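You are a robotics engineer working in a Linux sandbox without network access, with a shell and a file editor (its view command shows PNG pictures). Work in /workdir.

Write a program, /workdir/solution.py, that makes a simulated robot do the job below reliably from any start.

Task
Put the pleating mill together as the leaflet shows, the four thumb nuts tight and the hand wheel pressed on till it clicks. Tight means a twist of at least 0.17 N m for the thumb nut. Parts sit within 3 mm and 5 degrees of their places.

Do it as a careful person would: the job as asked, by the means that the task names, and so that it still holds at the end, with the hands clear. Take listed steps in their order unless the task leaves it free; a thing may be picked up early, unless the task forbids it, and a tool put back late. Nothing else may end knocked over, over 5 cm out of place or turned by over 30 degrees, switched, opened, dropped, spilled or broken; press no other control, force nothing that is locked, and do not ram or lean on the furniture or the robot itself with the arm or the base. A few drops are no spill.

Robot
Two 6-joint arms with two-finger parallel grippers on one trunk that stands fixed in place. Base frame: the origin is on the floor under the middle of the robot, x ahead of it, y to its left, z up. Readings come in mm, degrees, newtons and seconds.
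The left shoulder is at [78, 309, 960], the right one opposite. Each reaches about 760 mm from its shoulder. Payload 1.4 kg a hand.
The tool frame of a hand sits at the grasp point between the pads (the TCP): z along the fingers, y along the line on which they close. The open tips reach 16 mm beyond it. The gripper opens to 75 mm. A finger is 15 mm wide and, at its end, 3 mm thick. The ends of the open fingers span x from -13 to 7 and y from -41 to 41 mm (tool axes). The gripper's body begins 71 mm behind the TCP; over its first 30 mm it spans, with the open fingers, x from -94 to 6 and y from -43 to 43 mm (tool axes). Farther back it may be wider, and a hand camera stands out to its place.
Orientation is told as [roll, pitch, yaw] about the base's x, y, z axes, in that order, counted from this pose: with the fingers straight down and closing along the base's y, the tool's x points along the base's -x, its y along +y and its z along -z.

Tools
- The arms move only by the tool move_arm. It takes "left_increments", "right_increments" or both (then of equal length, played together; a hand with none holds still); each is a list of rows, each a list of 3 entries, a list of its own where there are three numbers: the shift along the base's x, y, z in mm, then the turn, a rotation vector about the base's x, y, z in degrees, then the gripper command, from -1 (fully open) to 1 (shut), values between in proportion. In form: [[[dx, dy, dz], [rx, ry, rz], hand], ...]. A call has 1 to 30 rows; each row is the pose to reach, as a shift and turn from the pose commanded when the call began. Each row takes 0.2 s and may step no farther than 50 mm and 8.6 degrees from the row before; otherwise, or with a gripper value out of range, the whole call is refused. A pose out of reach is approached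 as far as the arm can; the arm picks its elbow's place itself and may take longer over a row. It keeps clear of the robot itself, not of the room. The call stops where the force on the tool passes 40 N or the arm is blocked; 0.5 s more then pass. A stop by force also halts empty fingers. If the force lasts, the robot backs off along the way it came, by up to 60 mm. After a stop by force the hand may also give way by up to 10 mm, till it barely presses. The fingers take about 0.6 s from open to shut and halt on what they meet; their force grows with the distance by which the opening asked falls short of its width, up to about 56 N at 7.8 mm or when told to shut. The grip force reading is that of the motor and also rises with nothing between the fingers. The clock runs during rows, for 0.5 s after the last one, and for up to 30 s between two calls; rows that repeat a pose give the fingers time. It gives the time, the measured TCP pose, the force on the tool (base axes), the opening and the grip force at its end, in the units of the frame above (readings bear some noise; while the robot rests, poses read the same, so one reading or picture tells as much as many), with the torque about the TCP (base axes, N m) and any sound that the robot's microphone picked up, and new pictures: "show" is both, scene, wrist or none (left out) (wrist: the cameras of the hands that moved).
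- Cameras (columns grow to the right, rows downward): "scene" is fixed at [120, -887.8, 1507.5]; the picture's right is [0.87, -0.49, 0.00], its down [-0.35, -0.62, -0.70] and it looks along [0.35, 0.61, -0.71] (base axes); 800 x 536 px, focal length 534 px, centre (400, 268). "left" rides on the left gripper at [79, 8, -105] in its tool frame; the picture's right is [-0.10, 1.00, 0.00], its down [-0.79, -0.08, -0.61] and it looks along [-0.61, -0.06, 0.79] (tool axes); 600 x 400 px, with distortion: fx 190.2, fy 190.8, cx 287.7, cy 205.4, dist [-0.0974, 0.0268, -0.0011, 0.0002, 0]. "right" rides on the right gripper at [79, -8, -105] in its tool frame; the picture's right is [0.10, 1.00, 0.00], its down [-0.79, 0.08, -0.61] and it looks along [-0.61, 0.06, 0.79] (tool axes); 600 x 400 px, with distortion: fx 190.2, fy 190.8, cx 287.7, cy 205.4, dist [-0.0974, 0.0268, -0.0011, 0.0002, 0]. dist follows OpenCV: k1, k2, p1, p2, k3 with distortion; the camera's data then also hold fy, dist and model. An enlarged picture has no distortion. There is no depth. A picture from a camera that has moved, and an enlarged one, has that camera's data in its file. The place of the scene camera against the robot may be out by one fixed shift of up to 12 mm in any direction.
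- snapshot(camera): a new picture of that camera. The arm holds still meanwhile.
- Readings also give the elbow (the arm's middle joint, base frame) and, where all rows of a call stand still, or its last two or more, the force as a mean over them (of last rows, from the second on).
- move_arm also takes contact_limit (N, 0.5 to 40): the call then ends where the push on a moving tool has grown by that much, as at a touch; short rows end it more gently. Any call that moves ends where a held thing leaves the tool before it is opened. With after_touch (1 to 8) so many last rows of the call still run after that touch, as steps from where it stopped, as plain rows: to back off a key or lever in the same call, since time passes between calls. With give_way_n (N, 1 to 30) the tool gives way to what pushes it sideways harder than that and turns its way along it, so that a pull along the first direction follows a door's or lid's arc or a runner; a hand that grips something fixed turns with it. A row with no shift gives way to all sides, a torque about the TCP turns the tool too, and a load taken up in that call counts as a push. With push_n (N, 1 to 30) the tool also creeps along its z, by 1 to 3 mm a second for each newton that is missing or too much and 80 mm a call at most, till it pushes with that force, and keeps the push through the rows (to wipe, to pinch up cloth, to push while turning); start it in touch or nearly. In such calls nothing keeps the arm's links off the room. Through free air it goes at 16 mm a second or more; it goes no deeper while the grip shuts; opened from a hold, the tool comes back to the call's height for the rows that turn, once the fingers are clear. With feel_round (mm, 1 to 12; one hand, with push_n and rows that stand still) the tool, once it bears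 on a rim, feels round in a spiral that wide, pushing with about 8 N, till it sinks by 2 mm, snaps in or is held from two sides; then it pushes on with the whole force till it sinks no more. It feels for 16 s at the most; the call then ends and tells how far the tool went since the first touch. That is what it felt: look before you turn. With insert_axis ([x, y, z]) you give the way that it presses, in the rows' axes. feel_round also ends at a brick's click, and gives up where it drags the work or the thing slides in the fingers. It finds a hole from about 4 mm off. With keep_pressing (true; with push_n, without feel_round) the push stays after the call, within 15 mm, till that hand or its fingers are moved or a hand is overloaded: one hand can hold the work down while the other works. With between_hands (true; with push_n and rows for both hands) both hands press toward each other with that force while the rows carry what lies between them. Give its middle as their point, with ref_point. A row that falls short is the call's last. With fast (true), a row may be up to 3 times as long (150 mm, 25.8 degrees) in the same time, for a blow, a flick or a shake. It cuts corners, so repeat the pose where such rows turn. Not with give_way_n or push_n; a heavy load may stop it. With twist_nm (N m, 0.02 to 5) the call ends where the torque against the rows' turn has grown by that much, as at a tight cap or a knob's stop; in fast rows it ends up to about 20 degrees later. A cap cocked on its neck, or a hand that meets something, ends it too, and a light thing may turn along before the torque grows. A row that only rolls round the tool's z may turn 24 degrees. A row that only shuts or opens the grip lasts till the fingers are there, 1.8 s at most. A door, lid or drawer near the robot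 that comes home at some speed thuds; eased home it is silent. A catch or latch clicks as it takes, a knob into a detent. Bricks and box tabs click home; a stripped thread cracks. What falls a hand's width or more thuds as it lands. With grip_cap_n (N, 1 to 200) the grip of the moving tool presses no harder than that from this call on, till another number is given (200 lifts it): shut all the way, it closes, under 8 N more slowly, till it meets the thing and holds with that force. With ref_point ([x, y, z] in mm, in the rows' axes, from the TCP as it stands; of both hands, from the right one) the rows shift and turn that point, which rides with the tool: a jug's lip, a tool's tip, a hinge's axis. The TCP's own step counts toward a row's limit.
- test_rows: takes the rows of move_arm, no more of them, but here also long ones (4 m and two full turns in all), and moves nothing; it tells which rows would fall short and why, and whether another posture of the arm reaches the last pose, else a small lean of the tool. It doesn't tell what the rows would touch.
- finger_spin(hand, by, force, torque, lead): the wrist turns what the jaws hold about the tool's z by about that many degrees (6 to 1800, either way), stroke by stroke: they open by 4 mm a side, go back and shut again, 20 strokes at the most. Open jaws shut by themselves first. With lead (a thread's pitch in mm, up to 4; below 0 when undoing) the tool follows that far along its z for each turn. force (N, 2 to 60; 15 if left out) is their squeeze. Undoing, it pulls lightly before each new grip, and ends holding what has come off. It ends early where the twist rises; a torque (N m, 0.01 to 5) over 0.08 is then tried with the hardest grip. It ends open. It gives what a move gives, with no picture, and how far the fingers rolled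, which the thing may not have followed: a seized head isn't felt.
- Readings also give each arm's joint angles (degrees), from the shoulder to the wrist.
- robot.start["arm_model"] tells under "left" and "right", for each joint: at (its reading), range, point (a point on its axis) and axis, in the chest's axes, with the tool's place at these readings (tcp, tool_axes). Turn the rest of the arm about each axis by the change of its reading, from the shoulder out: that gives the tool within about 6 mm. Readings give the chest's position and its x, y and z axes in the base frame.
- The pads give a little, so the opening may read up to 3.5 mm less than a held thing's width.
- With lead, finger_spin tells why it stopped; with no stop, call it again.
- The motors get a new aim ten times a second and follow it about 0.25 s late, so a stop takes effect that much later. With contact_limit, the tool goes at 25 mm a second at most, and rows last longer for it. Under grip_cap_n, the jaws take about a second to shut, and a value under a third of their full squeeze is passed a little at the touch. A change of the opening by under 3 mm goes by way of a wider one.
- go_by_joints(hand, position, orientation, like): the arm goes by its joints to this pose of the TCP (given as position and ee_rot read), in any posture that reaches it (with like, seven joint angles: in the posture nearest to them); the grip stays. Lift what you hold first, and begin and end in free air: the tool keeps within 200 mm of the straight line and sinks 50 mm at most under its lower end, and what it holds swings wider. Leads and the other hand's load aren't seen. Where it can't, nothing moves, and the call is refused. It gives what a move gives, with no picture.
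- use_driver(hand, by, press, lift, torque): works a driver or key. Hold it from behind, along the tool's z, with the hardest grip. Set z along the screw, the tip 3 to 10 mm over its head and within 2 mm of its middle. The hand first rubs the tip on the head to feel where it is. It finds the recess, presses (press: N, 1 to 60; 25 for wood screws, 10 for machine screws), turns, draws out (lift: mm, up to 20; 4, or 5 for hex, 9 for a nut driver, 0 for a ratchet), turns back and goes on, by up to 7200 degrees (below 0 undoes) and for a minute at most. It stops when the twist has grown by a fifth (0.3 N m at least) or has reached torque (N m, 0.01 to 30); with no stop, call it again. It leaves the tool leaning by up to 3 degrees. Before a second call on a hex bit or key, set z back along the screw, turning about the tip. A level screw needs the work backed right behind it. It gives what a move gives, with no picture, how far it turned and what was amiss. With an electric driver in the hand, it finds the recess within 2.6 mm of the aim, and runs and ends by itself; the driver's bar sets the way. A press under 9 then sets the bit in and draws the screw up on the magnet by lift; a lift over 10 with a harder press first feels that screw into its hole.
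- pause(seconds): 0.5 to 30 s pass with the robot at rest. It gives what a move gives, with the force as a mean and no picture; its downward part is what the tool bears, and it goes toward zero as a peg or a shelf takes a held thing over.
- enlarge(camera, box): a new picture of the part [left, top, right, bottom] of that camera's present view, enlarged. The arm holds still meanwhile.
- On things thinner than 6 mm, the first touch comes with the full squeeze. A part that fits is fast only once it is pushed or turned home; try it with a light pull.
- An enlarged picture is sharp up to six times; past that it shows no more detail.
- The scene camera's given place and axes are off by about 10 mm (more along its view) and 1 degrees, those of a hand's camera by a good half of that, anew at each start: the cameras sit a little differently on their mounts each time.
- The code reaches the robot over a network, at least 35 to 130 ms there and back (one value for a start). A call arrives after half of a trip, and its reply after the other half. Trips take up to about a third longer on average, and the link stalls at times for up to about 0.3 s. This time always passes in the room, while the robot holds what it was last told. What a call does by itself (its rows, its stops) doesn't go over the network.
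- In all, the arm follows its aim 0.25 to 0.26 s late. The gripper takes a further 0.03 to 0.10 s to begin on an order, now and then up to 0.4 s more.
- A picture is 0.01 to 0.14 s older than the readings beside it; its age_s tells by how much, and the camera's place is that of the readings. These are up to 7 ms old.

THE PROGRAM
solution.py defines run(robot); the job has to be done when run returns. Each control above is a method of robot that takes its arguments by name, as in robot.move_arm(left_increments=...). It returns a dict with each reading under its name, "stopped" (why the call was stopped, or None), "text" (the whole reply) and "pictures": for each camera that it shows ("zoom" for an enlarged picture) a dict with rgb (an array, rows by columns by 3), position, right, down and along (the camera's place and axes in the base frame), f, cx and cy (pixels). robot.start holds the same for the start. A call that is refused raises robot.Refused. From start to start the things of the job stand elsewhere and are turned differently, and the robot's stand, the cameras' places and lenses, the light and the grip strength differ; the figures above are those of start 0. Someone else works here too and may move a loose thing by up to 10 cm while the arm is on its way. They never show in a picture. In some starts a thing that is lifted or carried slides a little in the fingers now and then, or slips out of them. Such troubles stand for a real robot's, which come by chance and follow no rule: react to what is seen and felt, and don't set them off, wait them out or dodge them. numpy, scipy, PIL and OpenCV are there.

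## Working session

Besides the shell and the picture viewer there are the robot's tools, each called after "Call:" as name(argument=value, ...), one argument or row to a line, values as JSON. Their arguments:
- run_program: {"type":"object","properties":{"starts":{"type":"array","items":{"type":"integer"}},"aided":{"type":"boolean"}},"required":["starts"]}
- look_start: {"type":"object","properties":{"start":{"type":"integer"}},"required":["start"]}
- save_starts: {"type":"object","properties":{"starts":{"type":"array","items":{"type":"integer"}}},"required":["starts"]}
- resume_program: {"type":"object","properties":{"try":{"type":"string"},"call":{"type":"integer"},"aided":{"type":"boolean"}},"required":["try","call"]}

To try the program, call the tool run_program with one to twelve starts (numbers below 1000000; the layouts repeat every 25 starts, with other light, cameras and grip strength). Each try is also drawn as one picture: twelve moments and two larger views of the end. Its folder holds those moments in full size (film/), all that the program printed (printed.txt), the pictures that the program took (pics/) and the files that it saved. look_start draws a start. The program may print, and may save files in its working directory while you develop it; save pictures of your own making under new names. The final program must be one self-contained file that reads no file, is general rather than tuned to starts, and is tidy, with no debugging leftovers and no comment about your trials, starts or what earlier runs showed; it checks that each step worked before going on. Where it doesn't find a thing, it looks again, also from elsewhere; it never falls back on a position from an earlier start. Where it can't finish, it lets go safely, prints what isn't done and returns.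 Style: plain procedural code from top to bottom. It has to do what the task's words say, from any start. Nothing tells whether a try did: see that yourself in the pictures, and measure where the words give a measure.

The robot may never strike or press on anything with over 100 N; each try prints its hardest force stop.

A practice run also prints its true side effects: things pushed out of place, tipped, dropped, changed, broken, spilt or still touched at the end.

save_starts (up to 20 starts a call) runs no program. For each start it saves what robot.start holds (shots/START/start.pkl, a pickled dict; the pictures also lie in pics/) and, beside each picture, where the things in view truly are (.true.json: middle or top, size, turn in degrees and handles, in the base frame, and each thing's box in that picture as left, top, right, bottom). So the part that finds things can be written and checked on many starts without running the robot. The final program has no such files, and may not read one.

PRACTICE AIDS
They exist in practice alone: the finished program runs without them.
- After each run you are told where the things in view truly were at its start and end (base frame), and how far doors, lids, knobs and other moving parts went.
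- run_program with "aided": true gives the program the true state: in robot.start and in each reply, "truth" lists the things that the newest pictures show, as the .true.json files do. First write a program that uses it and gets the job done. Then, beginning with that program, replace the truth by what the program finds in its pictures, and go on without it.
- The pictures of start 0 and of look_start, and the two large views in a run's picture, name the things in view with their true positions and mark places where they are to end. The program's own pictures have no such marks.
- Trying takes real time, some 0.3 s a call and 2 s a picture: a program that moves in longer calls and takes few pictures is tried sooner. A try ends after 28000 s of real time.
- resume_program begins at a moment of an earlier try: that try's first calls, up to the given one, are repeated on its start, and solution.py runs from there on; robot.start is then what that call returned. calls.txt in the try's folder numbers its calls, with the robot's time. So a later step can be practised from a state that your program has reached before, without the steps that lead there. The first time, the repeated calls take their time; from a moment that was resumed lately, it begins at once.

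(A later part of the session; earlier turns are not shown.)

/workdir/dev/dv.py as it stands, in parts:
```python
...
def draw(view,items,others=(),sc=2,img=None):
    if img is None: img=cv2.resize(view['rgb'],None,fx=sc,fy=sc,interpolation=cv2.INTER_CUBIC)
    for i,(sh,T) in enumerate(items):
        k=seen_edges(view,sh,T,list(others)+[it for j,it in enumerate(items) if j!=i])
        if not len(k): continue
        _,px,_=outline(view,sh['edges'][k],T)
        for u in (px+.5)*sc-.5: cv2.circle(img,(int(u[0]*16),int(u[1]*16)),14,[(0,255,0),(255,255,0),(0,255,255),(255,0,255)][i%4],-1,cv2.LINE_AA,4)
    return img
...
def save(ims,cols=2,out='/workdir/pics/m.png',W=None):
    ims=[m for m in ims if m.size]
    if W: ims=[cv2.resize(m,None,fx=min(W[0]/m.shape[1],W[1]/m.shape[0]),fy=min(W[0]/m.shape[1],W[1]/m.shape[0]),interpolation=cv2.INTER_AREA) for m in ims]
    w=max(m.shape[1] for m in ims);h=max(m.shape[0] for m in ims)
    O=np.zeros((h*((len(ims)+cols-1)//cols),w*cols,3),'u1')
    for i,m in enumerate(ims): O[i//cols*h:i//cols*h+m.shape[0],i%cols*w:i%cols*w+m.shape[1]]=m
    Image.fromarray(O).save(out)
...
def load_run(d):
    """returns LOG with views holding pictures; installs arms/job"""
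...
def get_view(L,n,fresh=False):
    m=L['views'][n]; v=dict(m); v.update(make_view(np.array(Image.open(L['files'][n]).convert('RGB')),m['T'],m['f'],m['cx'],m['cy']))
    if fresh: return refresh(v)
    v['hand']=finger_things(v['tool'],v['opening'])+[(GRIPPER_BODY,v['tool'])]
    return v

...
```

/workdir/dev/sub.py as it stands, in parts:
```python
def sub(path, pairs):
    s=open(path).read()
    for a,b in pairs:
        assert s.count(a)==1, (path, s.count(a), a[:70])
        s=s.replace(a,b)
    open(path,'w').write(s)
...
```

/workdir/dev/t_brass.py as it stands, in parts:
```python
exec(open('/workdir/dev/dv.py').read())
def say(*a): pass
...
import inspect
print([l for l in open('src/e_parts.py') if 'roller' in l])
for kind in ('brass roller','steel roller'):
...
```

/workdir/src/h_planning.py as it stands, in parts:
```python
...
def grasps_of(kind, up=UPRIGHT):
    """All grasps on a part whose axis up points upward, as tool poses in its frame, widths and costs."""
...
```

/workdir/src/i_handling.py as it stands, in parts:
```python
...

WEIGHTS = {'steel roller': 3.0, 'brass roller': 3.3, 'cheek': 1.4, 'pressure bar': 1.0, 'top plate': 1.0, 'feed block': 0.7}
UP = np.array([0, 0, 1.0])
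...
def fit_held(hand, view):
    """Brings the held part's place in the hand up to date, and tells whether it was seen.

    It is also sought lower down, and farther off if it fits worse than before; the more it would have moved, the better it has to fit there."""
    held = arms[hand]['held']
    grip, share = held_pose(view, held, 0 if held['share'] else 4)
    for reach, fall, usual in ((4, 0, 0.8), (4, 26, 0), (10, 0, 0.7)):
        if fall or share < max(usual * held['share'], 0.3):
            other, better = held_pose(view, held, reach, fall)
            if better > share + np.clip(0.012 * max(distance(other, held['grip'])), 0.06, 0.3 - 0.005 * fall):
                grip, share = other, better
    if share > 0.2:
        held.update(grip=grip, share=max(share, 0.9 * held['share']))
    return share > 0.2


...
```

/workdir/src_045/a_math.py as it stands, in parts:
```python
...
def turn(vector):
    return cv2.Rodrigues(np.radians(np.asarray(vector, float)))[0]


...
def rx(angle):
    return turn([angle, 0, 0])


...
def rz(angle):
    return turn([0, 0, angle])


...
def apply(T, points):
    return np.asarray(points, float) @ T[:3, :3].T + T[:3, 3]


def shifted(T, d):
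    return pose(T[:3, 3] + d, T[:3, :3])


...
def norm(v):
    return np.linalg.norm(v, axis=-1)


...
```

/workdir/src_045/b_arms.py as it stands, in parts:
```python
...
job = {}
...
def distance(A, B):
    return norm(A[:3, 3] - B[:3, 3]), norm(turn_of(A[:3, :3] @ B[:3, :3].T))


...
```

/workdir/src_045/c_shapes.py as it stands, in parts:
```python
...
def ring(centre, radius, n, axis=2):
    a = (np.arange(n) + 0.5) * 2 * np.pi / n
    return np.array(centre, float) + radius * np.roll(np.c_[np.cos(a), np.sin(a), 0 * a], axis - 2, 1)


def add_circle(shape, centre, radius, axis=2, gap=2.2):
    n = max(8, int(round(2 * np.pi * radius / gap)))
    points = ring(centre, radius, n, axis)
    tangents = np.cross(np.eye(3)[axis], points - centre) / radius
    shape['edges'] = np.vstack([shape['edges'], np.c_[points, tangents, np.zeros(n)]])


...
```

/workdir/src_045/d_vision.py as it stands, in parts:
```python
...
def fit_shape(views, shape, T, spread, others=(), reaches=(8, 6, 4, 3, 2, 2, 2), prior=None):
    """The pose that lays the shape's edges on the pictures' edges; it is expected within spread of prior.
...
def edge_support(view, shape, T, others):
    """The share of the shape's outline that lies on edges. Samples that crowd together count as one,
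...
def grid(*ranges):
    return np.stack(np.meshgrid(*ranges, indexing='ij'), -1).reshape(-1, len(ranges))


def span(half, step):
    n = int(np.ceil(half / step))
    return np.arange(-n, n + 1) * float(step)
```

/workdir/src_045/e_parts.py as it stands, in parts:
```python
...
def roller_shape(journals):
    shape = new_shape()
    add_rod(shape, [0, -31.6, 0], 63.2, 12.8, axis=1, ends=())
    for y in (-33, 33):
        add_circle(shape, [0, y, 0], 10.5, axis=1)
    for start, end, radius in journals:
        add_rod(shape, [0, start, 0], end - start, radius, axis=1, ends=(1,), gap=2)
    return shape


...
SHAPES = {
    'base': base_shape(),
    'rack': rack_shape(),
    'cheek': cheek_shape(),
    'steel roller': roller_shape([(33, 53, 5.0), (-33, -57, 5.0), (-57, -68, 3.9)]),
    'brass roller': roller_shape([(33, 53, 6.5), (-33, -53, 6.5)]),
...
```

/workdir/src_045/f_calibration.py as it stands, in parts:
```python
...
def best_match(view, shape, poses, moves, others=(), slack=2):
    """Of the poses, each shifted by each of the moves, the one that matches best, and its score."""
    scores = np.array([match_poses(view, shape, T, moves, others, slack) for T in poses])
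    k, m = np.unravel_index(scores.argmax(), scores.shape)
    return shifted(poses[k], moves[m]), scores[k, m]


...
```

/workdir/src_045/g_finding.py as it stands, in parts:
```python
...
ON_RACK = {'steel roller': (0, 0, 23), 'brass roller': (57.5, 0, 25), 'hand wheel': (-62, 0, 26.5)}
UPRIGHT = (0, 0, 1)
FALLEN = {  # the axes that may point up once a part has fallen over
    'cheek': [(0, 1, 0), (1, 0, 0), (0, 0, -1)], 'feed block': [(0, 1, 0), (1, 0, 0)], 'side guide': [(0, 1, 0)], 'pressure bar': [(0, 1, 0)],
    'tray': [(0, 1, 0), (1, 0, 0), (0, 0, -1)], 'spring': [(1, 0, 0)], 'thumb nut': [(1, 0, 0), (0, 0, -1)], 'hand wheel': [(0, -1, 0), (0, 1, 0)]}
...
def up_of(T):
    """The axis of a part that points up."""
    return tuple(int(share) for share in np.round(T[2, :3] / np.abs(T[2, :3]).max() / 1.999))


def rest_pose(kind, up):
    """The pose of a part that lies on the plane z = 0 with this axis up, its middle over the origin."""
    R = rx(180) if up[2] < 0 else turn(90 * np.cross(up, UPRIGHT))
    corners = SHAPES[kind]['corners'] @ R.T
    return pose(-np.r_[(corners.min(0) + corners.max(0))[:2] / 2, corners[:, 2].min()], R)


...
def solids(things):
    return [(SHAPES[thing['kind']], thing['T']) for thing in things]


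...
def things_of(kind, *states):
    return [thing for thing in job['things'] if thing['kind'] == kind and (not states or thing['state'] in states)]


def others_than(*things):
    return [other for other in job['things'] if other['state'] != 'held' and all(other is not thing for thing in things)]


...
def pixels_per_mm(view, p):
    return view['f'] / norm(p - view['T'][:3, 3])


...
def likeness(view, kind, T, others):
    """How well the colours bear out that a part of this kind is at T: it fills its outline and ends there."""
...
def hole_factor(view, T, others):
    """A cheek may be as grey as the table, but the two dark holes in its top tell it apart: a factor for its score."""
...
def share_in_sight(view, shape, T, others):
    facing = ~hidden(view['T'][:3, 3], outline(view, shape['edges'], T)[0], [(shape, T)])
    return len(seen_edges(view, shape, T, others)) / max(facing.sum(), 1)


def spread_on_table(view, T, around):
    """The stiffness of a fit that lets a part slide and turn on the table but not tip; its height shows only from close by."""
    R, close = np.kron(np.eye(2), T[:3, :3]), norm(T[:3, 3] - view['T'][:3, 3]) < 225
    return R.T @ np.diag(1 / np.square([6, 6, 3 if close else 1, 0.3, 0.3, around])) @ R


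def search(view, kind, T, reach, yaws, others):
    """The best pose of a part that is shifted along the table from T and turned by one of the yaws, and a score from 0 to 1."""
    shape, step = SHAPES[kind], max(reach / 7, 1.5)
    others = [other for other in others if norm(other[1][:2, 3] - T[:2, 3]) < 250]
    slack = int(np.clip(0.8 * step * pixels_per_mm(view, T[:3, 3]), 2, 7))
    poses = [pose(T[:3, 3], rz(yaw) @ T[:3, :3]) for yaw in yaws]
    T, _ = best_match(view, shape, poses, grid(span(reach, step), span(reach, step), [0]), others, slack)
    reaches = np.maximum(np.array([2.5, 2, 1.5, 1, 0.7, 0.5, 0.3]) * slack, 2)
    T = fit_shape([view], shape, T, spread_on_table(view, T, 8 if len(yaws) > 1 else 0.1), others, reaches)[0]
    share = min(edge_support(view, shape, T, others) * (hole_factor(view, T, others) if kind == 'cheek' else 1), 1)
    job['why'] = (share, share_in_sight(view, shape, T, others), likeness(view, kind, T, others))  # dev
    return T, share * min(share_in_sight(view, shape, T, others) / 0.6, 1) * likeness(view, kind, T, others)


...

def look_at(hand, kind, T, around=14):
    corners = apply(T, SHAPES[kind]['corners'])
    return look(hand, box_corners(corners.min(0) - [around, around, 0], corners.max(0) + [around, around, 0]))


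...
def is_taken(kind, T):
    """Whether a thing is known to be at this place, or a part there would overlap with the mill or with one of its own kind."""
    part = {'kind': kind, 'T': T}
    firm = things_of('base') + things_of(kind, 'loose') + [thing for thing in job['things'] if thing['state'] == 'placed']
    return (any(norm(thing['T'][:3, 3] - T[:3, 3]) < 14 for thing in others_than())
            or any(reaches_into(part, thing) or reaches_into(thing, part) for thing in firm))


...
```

```bash
cd /workdir; python - <<'EOF'
exec(open('dev/dv.py').read())
print([len(grasps_of(k)[0]) for k in ('steel roller','brass roller')])
EOF
python - <<'EOF'
exec(open('dev/sub.py').read())
sub('src/i_handling.py',[("np.clip(0.012 * max(distance(other, held['grip'])), 0.06, 0.3 - 0.005 * fall):","max(0.06, *np.multiply(distance(other, held['grip']), [0.006, 0.012])):")])
sub('src/e_parts.py',[("63.2, 12.8, axis=1","63.2, 13.1, axis=1"),("for y in (-33, 33):\n        add_circle(shape, [0, y, 0], 10.5","for y in (-33.5, 33.5):\n        add_circle(shape, [0, y, 0], 10.5")])
exec(open('dev/dv.py').read())
print([len(grasps_of(k)[0]) for k in ('steel roller','brass roller')])
EOF
sed -n '/^def rack_shape/,/^$/p' src/e_parts.py; sed -n '/^def colour_mask/,/^$/p' src/*.py;  sed -n '/^def peaks_on_plane/,/^$/p' src/*.py; cat dev/x_drop.py
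```

```text
def rack_shape():
    shape = new_shape()
    add_box(shape, [-86, -55.5, 0], [78, 55.5, 6], gap=4)
    for y in (-46.5, 37):
        add_box(shape, [-18, y, 6], [78, y + 9.5, 24], gap=4)
    for x in (-80, -44):
        add_solid(shape, box_corners([x, -8.5, 6], [x + 4.5, 8.5, 12]))
    return shape

def colour_mask(view, colour):
    """How much each pixel is of this colour, with the table taken as grey."""
    if 'hsv' not in view:
        rgb = cv2.GaussianBlur(view['rgb'].astype(np.float32), (0, 0), 0.8) + 2
        few = rgb[::6, ::6].reshape(-1, 3)
        plain = few[(np.ptp(few, axis=1) < 0.27 * few.max(1)) & (few.max(1) > 75)]
        view['hsv'] = cv2.cvtColor(rgb / np.float32(np.median(plain, 0) if len(plain) > 50 else 150), cv2.COLOR_RGB2HSV)
    hue, saturation, value = view['hsv'].transpose(2, 0, 1)
    if colour in HUES:
        middle, spread, least = HUES[colour]
        return np.clip(1.5 - np.abs(wrap(hue - middle)) / spread, 0, 1) * np.clip((saturation - least) / 0.12 + 0.5, 0, 1)
    low, high = GREYS[colour]
    level = np.clip(np.minimum(value - low, high - value) / 0.1 + 0.5, 0, 1)
    return level * np.clip(((0.33 if colour == 'black' else 0.2) - saturation) / 0.1 + 0.5, 0, 1)

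def peaks_on_plane(view, mask, height, radius, least, count):
    """The places at this height round which the mask is densest, and after them others that cover the rest of it."""
    xs, ys = np.arange(280, 765, 2.0), np.arange(-700, 500, 2.0)
    points, places = grid(xs, ys, [height]), []
    pixels = project(view, points)
    inside = in_picture(view, pixels, 0) & ((points - view['T'][:3, 3]) @ view['T'][:3, 2] > 20)
    plane = sample(mask.astype(np.float32), pixels.reshape(len(xs), len(ys), 2)) * inside.reshape(len(xs), len(ys))
    plane = cv2.GaussianBlur(plane, (0, 0), radius / 3, borderType=cv2.BORDER_CONSTANT)
    merit = ((plane > least) * (plane + (plane >= cv2.dilate(plane, np.ones((int(radius) | 1,) * 2))))).ravel()
    while len(places) < count and merit.any():
        places.append(points[merit.argmax()])
        merit[norm(points - places[-1]) < 0.8 * radius] = 0
    return np.reshape(places, (-1, 3))

# harness: lets a carried part go in mid-air, to practise finding it again
_travel, _follow = travel, follow
DROP = {'rng': None, 'armed': False, 'done': set()}
def travel(hand, goal, opening=None):
    if DROP['rng'] is None:
        DROP['rng'] = np.random.default_rng(int(abs(job['reply']['left_joint angles'][0] * 1e3) + job['reply']['t'] * 1e3) % 99991)
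        DROP['steps'] = set(DROP['rng'].choice(20, DROP_COUNT, replace=False))
        say('DROPS AT', sorted(int(k) for k in DROP['steps']))
    held = arms[hand]['held']
    other = HANDS[hand == 'right']
    if not arms[other].get('parked', True):
        park(other)
    DROP['armed'] = held is not None and job.get('done') in DROP['steps'] - DROP['done'] and is_holding(hand)
    return _travel(hand, goal, opening)
def follow(hand, path, opening=None, **k):
    if not DROP['armed']:
        return _follow(hand, path, opening, **k)
    DROP['armed'] = False; DROP['done'].add(job['done'])
    n = max(1, int(len(path) * DROP['rng'].uniform(0.05, 0.8)))
    was = arms[hand]['opening']
    _follow(hand, path[:n], was, **k)
    say('DROP', arms[hand]['held']['kind'], held_solid(hand)[1][:3, 3])
    set_opening(hand, min(arms[hand]['held']['width'] + 9, 75)); wait(0.5); set_opening(hand, was)
    return 'the held thing left the tool'
DROP_COUNT = 5Traceback (most recent call last):
  File "<stdin>", line 2, in <module>
  File "/workdir/src/h_planning.py", line 199, in grasps_of
    points, rows = hand_points('right', width + 3.5), np.flatnonzero((widths == width) & np.isfinite(costs))
                   ~~~~~~~~~~~^^^^^^^^^^^^^^^^^^^^^^
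  File "/workdir/src/h_planning.py", line 22, in hand_points
    if 'skin' not in arms[hand]:
                     ~~~~^^^^^^
KeyError: 'right'
Traceback (most recent call last):
  File "<stdin>", line 5, in <module>
  File "/workdir/src/h_planning.py", line 199, in grasps_of
    points, rows = hand_points('right', width + 3.5), np.flatnonzero((widths == width) & np.isfinite(costs))
                   ~~~~~~~~~~~^^^^^^^^^^^^^^^^^^^^^^
  File "/workdir/src/h_planning.py", line 22, in hand_points
    if 'skin' not in arms[hand]:
                     ~~~~^^^^^^
KeyError: 'right'
```

```bash
cd /workdir; python - <<'EOF'
exec(open('dev/sub.py').read())
sub('src/g_finding.py',[("""def rest_pose(kind, up):
    \"\"\"The pose of a part that lies on the plane z = 0 with this axis up, its middle over the origin.\"\"\"
    R = rx(180) if up[2] < 0 else turn(90 * np.cross(up, UPRIGHT))
""","""def rest_pose(kind, up, lean=(0, 0, 0), yaw=0):
    \"\"\"The pose of a part that lies on the plane z = 0 with this axis up, or leans from there, its middle over the origin.\"\"\"
    R = turn(lean) @ rz(yaw) @ (rx(180) if up[2] < 0 else turn(90 * np.cross(up, UPRIGHT)))
"""),
("""    T = fit_shape([view], shape, T, spread_on_table(view, T, 8 if len(yaws) > 1 else 0.1), others, reaches)[0]
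    share = min(edge_support(view, shape, T, others) * (hole_factor(view, T, others) if kind == 'cheek' else 1), 1)
    job['why'] = (share, share_in_sight(view, shape, T, others), likeness(view, kind, T, others))  # dev
    return T, share * min(share_in_sight(view, shape, T, others) / 0.6, 1) * likeness(view, kind, T, others)
""","""    T = fit_shape([view], shape, T, spread_on_table(view, T, 8 if len(yaws) > 1 else 0.1), others, reaches)[0]
    return T, score_of(view, kind, T, others)
"""),
("""def search(view, kind, T, reach, yaws, others):
    \"\"\"The best pose of a part that is shifted along the table from T and turned by one of the yaws, and a score from 0 to 1.\"\"\"
""","""def score_of(view, kind, T, others):
    \"\"\"How well the view bears out that a part of this kind is at T, from 0 to 1.\"\"\"
    shape = SHAPES[kind]
    share = min(edge_support(view, shape, T, others) * (hole_factor(view, T, others) if kind == 'cheek' else 1), 1)
    job['why'] = (share, share_in_sight(view, shape, T, others), likeness(view, kind, T, others))  # dev
    return share * min(share_in_sight(view, shape, T, others) / 0.6, 1) * likeness(view, kind, T, others)


def search(view, kind, T, reach, yaws, others):
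    \"\"\"The best pose of a part that is shifted along the table from T and turned by one of the yaws, and its score.\"\"\"
"""),
("""def look_at(hand, kind, T, around=14):""","""def search_leaning(view, kind, p):
    \"\"\"The best pose and score of a part near p that has come to lie with one side on something else.\"\"\"
    shape, others = SHAPES[kind], [other for other in solids(others_than()) if norm(other[1][:2, 3] - p[:2]) < 150]
    moves, slack = grid(span(21, 3), span(21, 3), [0]), int(np.clip(2.4 * pixels_per_mm(view, p), 2, 7))
    starts = [best_match(view, shape, [shifted(rest_pose(kind, up, lean, yaw), p) for yaw in range(0, 360, 15)], moves, others, slack)
              for up in [UPRIGHT] + FALLEN.get(kind, []) for lean in np.vstack([ring([0, 0, 0], 12, 6), ring([0, 0, 0], 27, 10)])]
    fits = [fit_shape([view], shape, T, [5, 5, 5, 8, 8, 8], others, (16, 14, 12, 10, 8, 6, 4, 3, 2, 2))[0]
            for T, _ in sorted(starts, key=lambda start: -start[1])[:12]]
    return max(((T, score_of(view, kind, T, others)) for T in fits), key=lambda fit: fit[1])


def look_at(hand, kind, T, around=14):"""),
("""or a part there would overlap with the mill or with one of its own kind.""","""or a part there would overlap with the mill, the rack or one of its own kind."""),
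("""    firm = things_of('base') + things_of(kind, 'loose') + [thing for thing in job['things'] if thing['state'] == 'placed']
""","""    firm = [thing for thing in others_than() if thing['state'] == 'placed' or thing['kind'] in ('base', kind)]
    firm += things_of('rack') * (kind not in ON_RACK)
"""),
])
EOF
cat > dev/t_lean.py <<'EOF'
exec(open('/workdir/dev/dv.py').read())
def say(*a): pass
ims=[]
L=load_run('runs/045_start330')
print([len(grasps_of(k)[0]) for k in ('steel roller','brass roller')])
for n,p in ((77,(466,-265)),(104,(466,-265)),(75,(587,-182)),(78,(543,-181))):
    v=get_view(L,n-1); job['things']=v['things']
    f=[f for f in v['fits'] if f[0]=='cheek'][0][3]; p=np.r_[apply(f,SHAPES['cheek']['corners']).mean(0)[:2],720]
    t=time.time(); T,s=search_leaning(v,'cheek',p); score_of(v,'cheek',T,solids(others_than()))
    print(n,p,round(time.time()-t,1),s,job['why'],apply(T,[0,0,29]),up_of(T),apply(T,SHAPES['cheek']['corners'])[:,2].min(),is_taken('cheek',T))
    ims.append(draw(v,[(SHAPES['cheek'],T)]))
L=load_run('runs/045_start327')
for n in (175,190,195,204,163):
    v=get_view(L,n-1); job['things']=v['things']; k='pressure bar'
    fs=[f for f in v['fits'] if f[0]==k]; f=max(fs,key=lambda f:score_of(v,k,f[1],solids(others_than())))[1]
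    p=np.r_[apply(f,SHAPES[k]['corners']).mean(0)[:2],726]
    t=time.time(); T,s=search_leaning(v,k,p); print(n,f[:3,3],'taken',is_taken(k,f),round(time.time()-t,1),s,T[:3,3],is_taken(k,T))
    if len(ims)<6: ims.append(draw(v,[(SHAPES[k],f)]))
save(ims,3,W=(480,320))
EOF
python dev/t_lean.py
```

```text
[824, 824]
77 [ 461.85 -284.13  720.  ] 9.4 0.6715456352556796 (np.float64(0.7345870807517976), np.float64(0.9862385321100917), np.float32(0.9141811)) [ 459.1  -284.77  737.03] (0, 1, 0) 715.6383566727624 True
104 [ 460.43 -282.43  720.  ] 12.3 0.7022742701290398 (np.float64(0.7527262445764829), np.float64(0.9785407725321889), np.float32(0.93297434)) [ 458.39 -284.02  734.99] (0, 1, 0) 713.4280099449414 True
75 [ 562.26 -180.82  720.  ] 12.3 0.2871369916889417 (np.float64(0.28729153497569176), np.float64(0.6532663316582915), np.float32(0.99946207)) [ 531.71 -182.33  749.86] (0, 0, -1) 715.331817133621 True
78 [ 543.4  -181.64  720.  ] 12.5 0.3290809771646997 (np.float64(0.3294071797291788), np.float64(0.6554621848739496), np.float32(0.9990097)) [ 537.52 -181.83  753.73] (0, 0, 1) 720.0091932013512 True
175 [ 568.69 -417.41  734.92] taken True 5.3 0.39196319364760723 [ 571.12 -417.43  742.01] True
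190 [ 570.34 -428.71  734.97] taken True 4.3 0.4559792161356377 [ 585.02 -416.35  750.91] True
195 [ 565.54 -343.24  735.02] taken False 4.9 0.4233296234548135 [ 565.84 -334.19  749.11] True
204 [ 577.96 -416.91  735.03] taken True 4.6 0.45492978001167317 [ 586.63 -428.83  749.6 ] True
163 [ 558.16 -332.08  726.06] taken True 4.5 0.5260678281336294 [ 555.66 -341.9   750.55] True
```

View /workdir/pics/m.png

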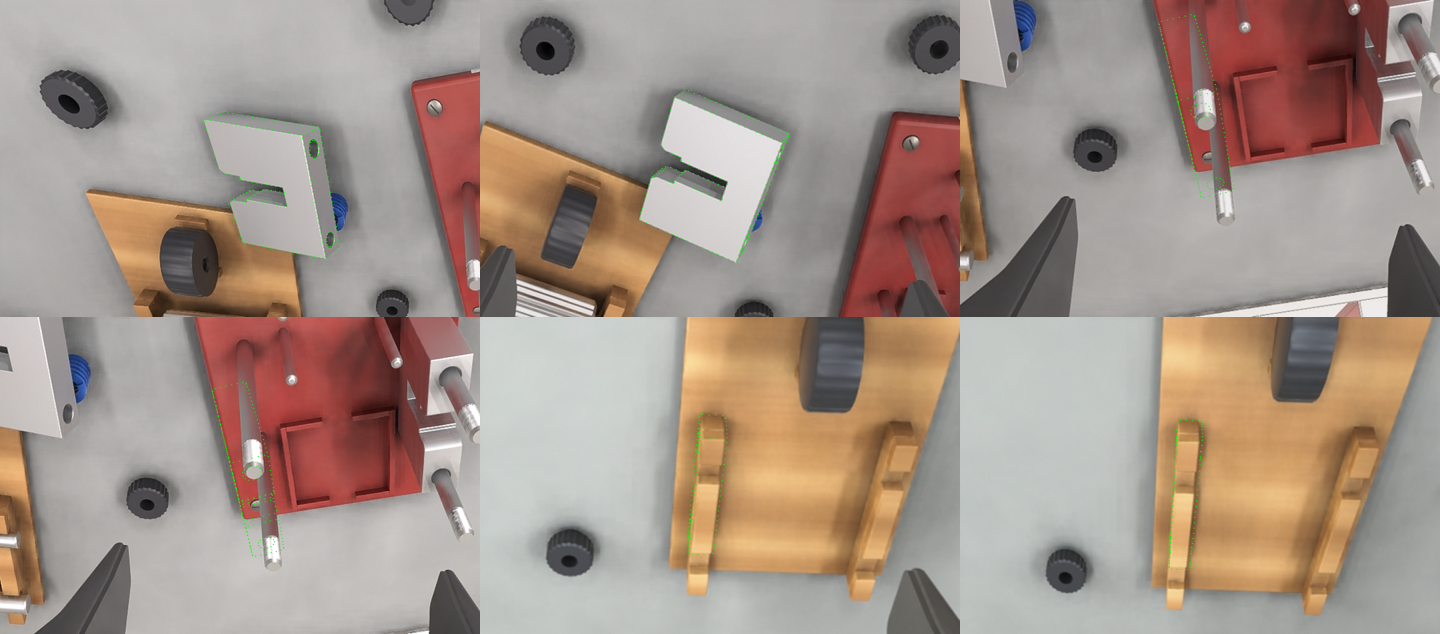

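```bash
cd /workdir; ls; wc -l src/*.py; cat src/g_finding.py
```

```text
build.py
dev
ls_truth.py
pics
runs
shots
solution.py
src
src_035
src_038
src_042
src_045
start0
    84 src/a_math.py
   219 src/b_arms.py
    72 src/c_shapes.py
   179 src/d_vision.py
   190 src/e_parts.py
   200 src/f_calibration.py
   258 src/g_finding.py
   484 src/h_planning.py
   480 src/i_handling.py
   151 src/j_fastening.py
   153 src/z_run.py
  2470 total
# ---------------------------------------------------------------- finding the parts
# A thing has a kind, a pose T and a state: loose, held, placed or fixed.

KINDS = {  # how many, colour, after how many degrees it looks the same again
    'rack': (1, 'wood', 360),
    'top plate': (1, 'red', 180),
    'spring': (4, 'blue', 0),
    'side guide': (2, 'green', 180),
    'pressure bar': (2, 'gold', 180),
    'feed block': (1, 'wood', 180),
    'tray': (1, 'white', 180),
    'thumb nut': (4, 'black', 0),
    'cheek': (2, 'grey', 180),
    'steel roller': (1, 'grey', 360),
    'brass roller': (1, 'gold', 180),
    'hand wheel': (1, 'black', 360),
}
ON_RACK = {'steel roller': (0, 0, 23), 'brass roller': (57.5, 0, 25), 'hand wheel': (-62, 0, 26.5)}
UPRIGHT = (0, 0, 1)
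FALLEN = {  # the axes that may point up once a part has fallen over
    'cheek': [(0, 1, 0), (1, 0, 0), (0, 0, -1)], 'feed block': [(0, 1, 0), (1, 0, 0)], 'side guide': [(0, 1, 0)], 'pressure bar': [(0, 1, 0)],
    'tray': [(0, 1, 0), (1, 0, 0), (0, 0, -1)], 'spring': [(1, 0, 0)], 'thumb nut': [(1, 0, 0), (0, 0, -1)], 'hand wheel': [(0, -1, 0), (0, 1, 0)]}
SURVEY = [('right', 490, -150, 24), ('right', 490, -440, 24), ('right', 400, -460, 10), ('right', 400, -130, 10),
          ('left', 400, 200, 10), ('left', 490, 150, 24), ('left', 490, 340, 24), ('left', 350, 330, 3), ('left', 350, 40, 3),
          ('right', 350, -290, 3), ('right', 540, -300, 32), ('right', 470, -580, 20), ('left', 520, 60, 32)]


def up_of(T):
    """The axis of a part that points up."""
    return tuple(int(share) for share in np.round(T[2, :3] / np.abs(T[2, :3]).max() / 1.999))


def rest_pose(kind, up, lean=(0, 0, 0), yaw=0):
    """The pose of a part that lies on the plane z = 0 with this axis up, or leans from there, its middle over the origin."""
    R = turn(lean) @ rz(yaw) @ (rx(180) if up[2] < 0 else turn(90 * np.cross(up, UPRIGHT)))
    corners = SHAPES[kind]['corners'] @ R.T
    return pose(-np.r_[(corners.min(0) + corners.max(0))[:2] / 2, corners[:, 2].min()], R)


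def settled(kind, T):
    """The pose into which a part that is set down leaning falls."""
    rest, corners = rest_pose(kind, up_of(T)), apply(T, SHAPES[kind]['corners'])
    return pose([*apply(T, inv(rest)[:3, 3])[:2], corners[:, 2].min()], rz(yaw_of(T @ inv(rest)))) @ rest


def solids(things):
    return [(SHAPES[thing['kind']], thing['T']) for thing in things]


def corners_of(thing):
    return apply(thing['T'], SHAPES[thing['kind']]['corners'])


def things_of(kind, *states):
    return [thing for thing in job['things'] if thing['kind'] == kind and (not states or thing['state'] in states)]


def others_than(*things):
    return [other for other in job['things'] if other['state'] != 'held' and all(other is not thing for thing in things)]


def missing_kinds():
    return [kind for kind in KINDS if len(things_of(kind)) < KINDS[kind][0]]


def silhouette(view, things, grow=0):
    mask = np.zeros(view['rgb'].shape[:2], np.uint8)
    for shape, T in things:
        for corners in shape['hulls']:
            points = apply(T, corners)
            if np.all((points - view['T'][:3, 3]) @ view['T'][:3, 2] > 10):
                cv2.fillConvexPoly(mask, cv2.convexHull(np.round(project(view, points) * 8).astype(np.int32)), 1, shift=3)
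    return (cv2.dilate(mask, np.ones((2 * grow + 1,) * 2)) if grow else mask) > 0


def pixels_per_mm(view, p):
    return view['f'] / norm(p - view['T'][:3, 3])


def busy_mask(view):
    """Where there are edges, as opposed to the bare table."""
    return np.clip(2.5 * cv2.blur(edge_strength(view)[0].max(0).clip(0), (5, 5)), 0, 1)


def likeness(view, kind, T, others):
    """How well the colours bear out that a part of this kind is at T: it fills its outline and ends there."""
    colour, part = KINDS[kind][1], [(SHAPES[kind], T)]
    mask, grow = colour_mask(view, colour), int(3 * pixels_per_mm(view, T[:3, 3])) + 2
    inside = silhouette(view, part) & ~silhouette(view, view['hand'] + [other for other in others if other[0] is not SHAPES['rack']], 2)
    around = silhouette(view, part, 2 * grow) & ~silhouette(view, part, grow)
    cover = mask[inside].mean() if inside.sum() > 30 else 0.6
    stray = (busy_mask(view) if colour == 'grey' else mask) * ~silhouette(view, view['hand'] + others, 2 * grow)
    spill = stray[around].mean() if around.any() else 0
    return min((cover + 0.35 * (colour == 'white')) / 0.6, 1) * (1 - spill)


def hole_factor(view, T, others):
    """A cheek may be as grey as the table, but the two dark holes in its top tell it apart: a factor for its score."""
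    points = apply(T, [ring([x, 0, 58 * (T[2, 2] > 0)], radius, 12) for x in (-26, 26) for radius in (2, 7)])
    pixels = project(view, points)
    if abs(T[2, 2]) < 0.9 or not in_picture(view, pixels).all() or hidden(view['T'][:3, 3], points[:, ::3].reshape(-1, 3), view['hand'] + others).any():
        return 1.0
    tone = sample(view['tone'], pixels).mean(2)
    return 0.7 + 1.3 * np.clip(np.min(np.percentile(tone[1::2], 20, axis=1) - tone[::2].mean(1)) / 45, 0, 1)


def share_in_sight(view, shape, T, others):
    facing = ~hidden(view['T'][:3, 3], outline(view, shape['edges'], T)[0], [(shape, T)])
    return len(seen_edges(view, shape, T, others)) / max(facing.sum(), 1)


def spread_on_table(view, T, around):
    """The stiffness of a fit that lets a part slide and turn on the table but not tip; its height shows only from close by."""
    R, close = np.kron(np.eye(2), T[:3, :3]), norm(T[:3, 3] - view['T'][:3, 3]) < 225
    return R.T @ np.diag(1 / np.square([6, 6, 3 if close else 1, 0.3, 0.3, around])) @ R


def score_of(view, kind, T, others):
    """How well the view bears out that a part of this kind is at T, from 0 to 1."""
    shape = SHAPES[kind]
    share = min(edge_support(view, shape, T, others) * (hole_factor(view, T, others) if kind == 'cheek' else 1), 1)
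    job['why'] = (share, share_in_sight(view, shape, T, others), likeness(view, kind, T, others))  # dev
    return share * min(share_in_sight(view, shape, T, others) / 0.6, 1) * likeness(view, kind, T, others)


def search(view, kind, T, reach, yaws, others):
    """The best pose of a part that is shifted along the table from T and turned by one of the yaws, and its score."""
    shape, step = SHAPES[kind], max(reach / 7, 1.5)
    others = [other for other in others if norm(other[1][:2, 3] - T[:2, 3]) < 250]
    slack = int(np.clip(0.8 * step * pixels_per_mm(view, T[:3, 3]), 2, 7))
    poses = [pose(T[:3, 3], rz(yaw) @ T[:3, :3]) for yaw in yaws]
    T, _ = best_match(view, shape, poses, grid(span(reach, step), span(reach, step), [0]), others, slack)
    reaches = np.maximum(np.array([2.5, 2, 1.5, 1, 0.7, 0.5, 0.3]) * slack, 2)
    T = fit_shape([view], shape, T, spread_on_table(view, T, 8 if len(yaws) > 1 else 0.1), others, reaches)[0]
    return T, score_of(view, kind, T, others)


def search_near(view, kind, T, others, reach=8):
    return search(view, kind, T, reach, span(reach, 4) if KINDS[kind][2] or lean_of(T) > 20 else [0], others)


def places_of(view, kind, fallen):
    """Where else the view has the colour of this kind. A part that has fallen may also lie on the base or the rack."""
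    count, colour, _ = KINDS[kind]
    size = np.ptp(SHAPES[kind]['corners'], axis=0)
    grounds = things_of('base') * (colour != 'red') + things_of('rack') * (colour != 'wood') if fallen else []
    mask = colour_mask(view, colour) * ~silhouette(view, view['hand'] + solids(others_than(*grounds)), 4)
    mask, count = (mask * busy_mask(view), 24) if colour == 'grey' else (mask, count + 2)
    places = peaks_on_plane(view, mask, TABLE + 0.6 * size[2], size.max() / 2, 0.12, count)
    for p in places:
        p[2] = TABLE
        for ground in grounds:
            low, high = np.sort(apply(inv(ground['T']), [p]) - SHAPES[ground['kind']]['hulls'][0], 0)[[0, -1]]
            p[2] += (high - low)[2] * np.all(low[:2] * high[:2] < 0)
    return places


def stray_edges(view, shape, T):
    """How much of an edge the picture shows within a part's outline where the part has none."""
    scale, plain = pixels_per_mm(view, T[:3, 3]), np.uint8(silhouette(view, [(shape, T)]) & ~silhouette(view, view['hand'], 3))
    size, plain = np.sqrt(plain.sum() + 1), cv2.erode(plain, np.ones((2 * int(2 * scale) + 3,) * 2))
    for pixel in outline(view, shape['edges'][seen_edges(view, shape, T)], T)[1]:
        cv2.circle(plain, np.int32(pixel), int(1.8 * scale) + 2, 0, -1)
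    return np.sum(edge_strength(view)[0].max(0).clip(0) * plain) / size


def search_rests(view, kind, p, fallen, found=()):
    """The best pose and score of a part that stands near p or, if it may have fallen, lies there in any way."""
    shape, others = SHAPES[kind], solids(others_than())
    for up in [UPRIGHT] + FALLEN.get(kind, []) * fallen:
        yaws = np.arange(0, max(KINDS[kind][2], 1) if up == UPRIGHT else 360, 10.0)
        found += (search(view, kind, shifted(rest_pose(kind, up), p), 6 + np.ptp(shape['corners'], axis=0).max() / 5, yaws, others),)
    plain = fallen and KINDS[kind][2] == 180
    return max(found, key=lambda one: one[1] * np.exp(0.12 * (up_of(one[0]) == UPRIGHT) - (plain and 0.1 * stray_edges(view, shape, one[0]))))


def search_leaning(view, kind, p):
    """The best pose and score of a part near p that has come to lie with one side on something else."""
    shape, others = SHAPES[kind], [other for other in solids(others_than()) if norm(other[1][:2, 3] - p[:2]) < 150]
    moves, slack = grid(span(21, 3), span(21, 3), [0]), int(np.clip(2.4 * pixels_per_mm(view, p), 2, 7))
    starts = [best_match(view, shape, [shifted(rest_pose(kind, up, lean, yaw), p) for yaw in range(0, 360, 15)], moves, others, slack)
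              for up in [UPRIGHT] + FALLEN.get(kind, []) for lean in np.vstack([ring([0, 0, 0], 12, 6), ring([0, 0, 0], 27, 10)])]
    fits = [fit_shape([view], shape, T, [5, 5, 5, 8, 8, 8], others, (16, 14, 12, 10, 8, 6, 4, 3, 2, 2))[0]
            for T, _ in sorted(starts, key=lambda start: -start[1])[:12]]
    return max(((T, score_of(view, kind, T, others)) for T in fits), key=lambda fit: fit[1])


def look_at(hand, kind, T, around=14):
    corners = apply(T, SHAPES[kind]['corners'])
    return look(hand, box_corners(corners.min(0) - [around, around, 0], corners.max(0) + [around, around, 0]))


def reaches_into(thing, other):
    return penetrates(SHAPES[other['kind']], apply(inv(other['T']) @ thing['T'], SHAPES[thing['kind']]['edges'][None, :, :3]), 3)[0]


def is_taken(kind, T):
    """Whether a thing is known to be at this place, or a part there would overlap with the mill, the rack or one of its own kind."""
    part = {'kind': kind, 'T': T}
    firm = [thing for thing in others_than() if thing['state'] == 'placed' or thing['kind'] in ('base', kind)]
    firm += things_of('rack') * (kind not in ON_RACK)
    return (any(norm(thing['T'][:3, 3] - T[:3, 3]) < 14 for thing in others_than())
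            or any(reaches_into(part, thing) or reaches_into(thing, part) for thing in firm))


def add_thing(view, kind, T, fallen):
    """Adds a part that was seen in this view to the things, and with the rack what stands on it."""
    job['things'].append({'kind': kind, 'T': T, 'state': 'fixed' if kind == 'rack' else 'loose'})
    for name, p in ON_RACK.items() if kind == 'rack' else ():
        if name in missing_kinds() and (not fallen or search_near(view, name, T @ pose(p), solids(others_than()))[1] > 0.25):
            job['things'].append({'kind': name, 'T': T @ pose(p), 'state': 'loose'})


def confirm(hand, kind, T, fallen):
    """Takes a closer look at a candidate, and adds it to the things if it holds up, or to the doubtful ones if it nearly does."""
    view, corners = look_at(hand, kind, T, 28), apply(T, SHAPES[kind]['corners'])
    T, score = search_near(view, kind, T, solids(others_than()), 5)
    if fallen:
        T, score = search_rests(view, kind, np.r_[corners.mean(0)[:2], corners[:, 2].min()], fallen, ((T, score),))
    say('confirm', kind, T[:3, 3], up_of(T), yaw_of(T), score, np.array(job['why']))  # dev
    if score > 0.31 and not is_taken(kind, T):
        add_thing(view, kind, T, fallen)
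    elif score > 0.22:
        job['doubtful'].append((score, view, kind, T, fallen))


def take_doubtful():
    """Lets the best of the doubtful sightings stand for parts that are still missing; each is checked from close by before it is gripped."""
    for _, view, kind, T, fallen in sorted(job['doubtful'], key=lambda sighting: -sighting[0]):
        if kind in missing_kinds() and not is_taken(kind, T):
            say('doubtful', kind, T[:3, 3], _)  # dev
            add_thing(view, kind, T, fallen)


def find_in_view(hand, fallen):
    view = look_wide(hand)
    for kind in KINDS:
        if kind in missing_kinds() and (fallen or kind not in ON_RACK):
            found = [search_rests(view, kind, p, fallen) for p in places_of(view, kind, fallen)]
            for T, score in sorted(found, key=lambda one: -one[1]):
                if score > 0.18 and kind in missing_kinds() and not is_taken(kind, T):
                    say('candidate', kind, T[:3, 3], score)  # dev
                    confirm(hand, kind, T, fallen)


def survey(fallen, near=None):
    """Looks over the table till every part is found, first where one was last known to be."""
    stops, job['doubtful'] = [(hand, pose([x, y, 985], tool_turn(0, tilt))) for hand, x, y, tilt in SURVEY], []
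    if near is not None:
        hand = min(HANDS, key=lambda hand: norm(arm_axis(hand)[:2] - near[:2]))
        poses = viewpoints(hand, np.r_[near[:2], TABLE], (290, 340, 400), (0, 12, 24, 36, 48))
        stops.sort(key=lambda stop: norm(apply(stop[1], [-40, 0, 240])[:2] - near[:2]))
        stops = [(hand, T) for T in poses[np.argsort(tilt_of(poses) + 0.2 * poses[:, 2, 3] + 20 * poses[:, 0, 0])[:1]]] + stops
    for hand, T in stops:
        if missing_kinds():
            travel(hand, T, FULL_OPENING)
            wait(0.5)
            find_in_view(hand, fallen)
```

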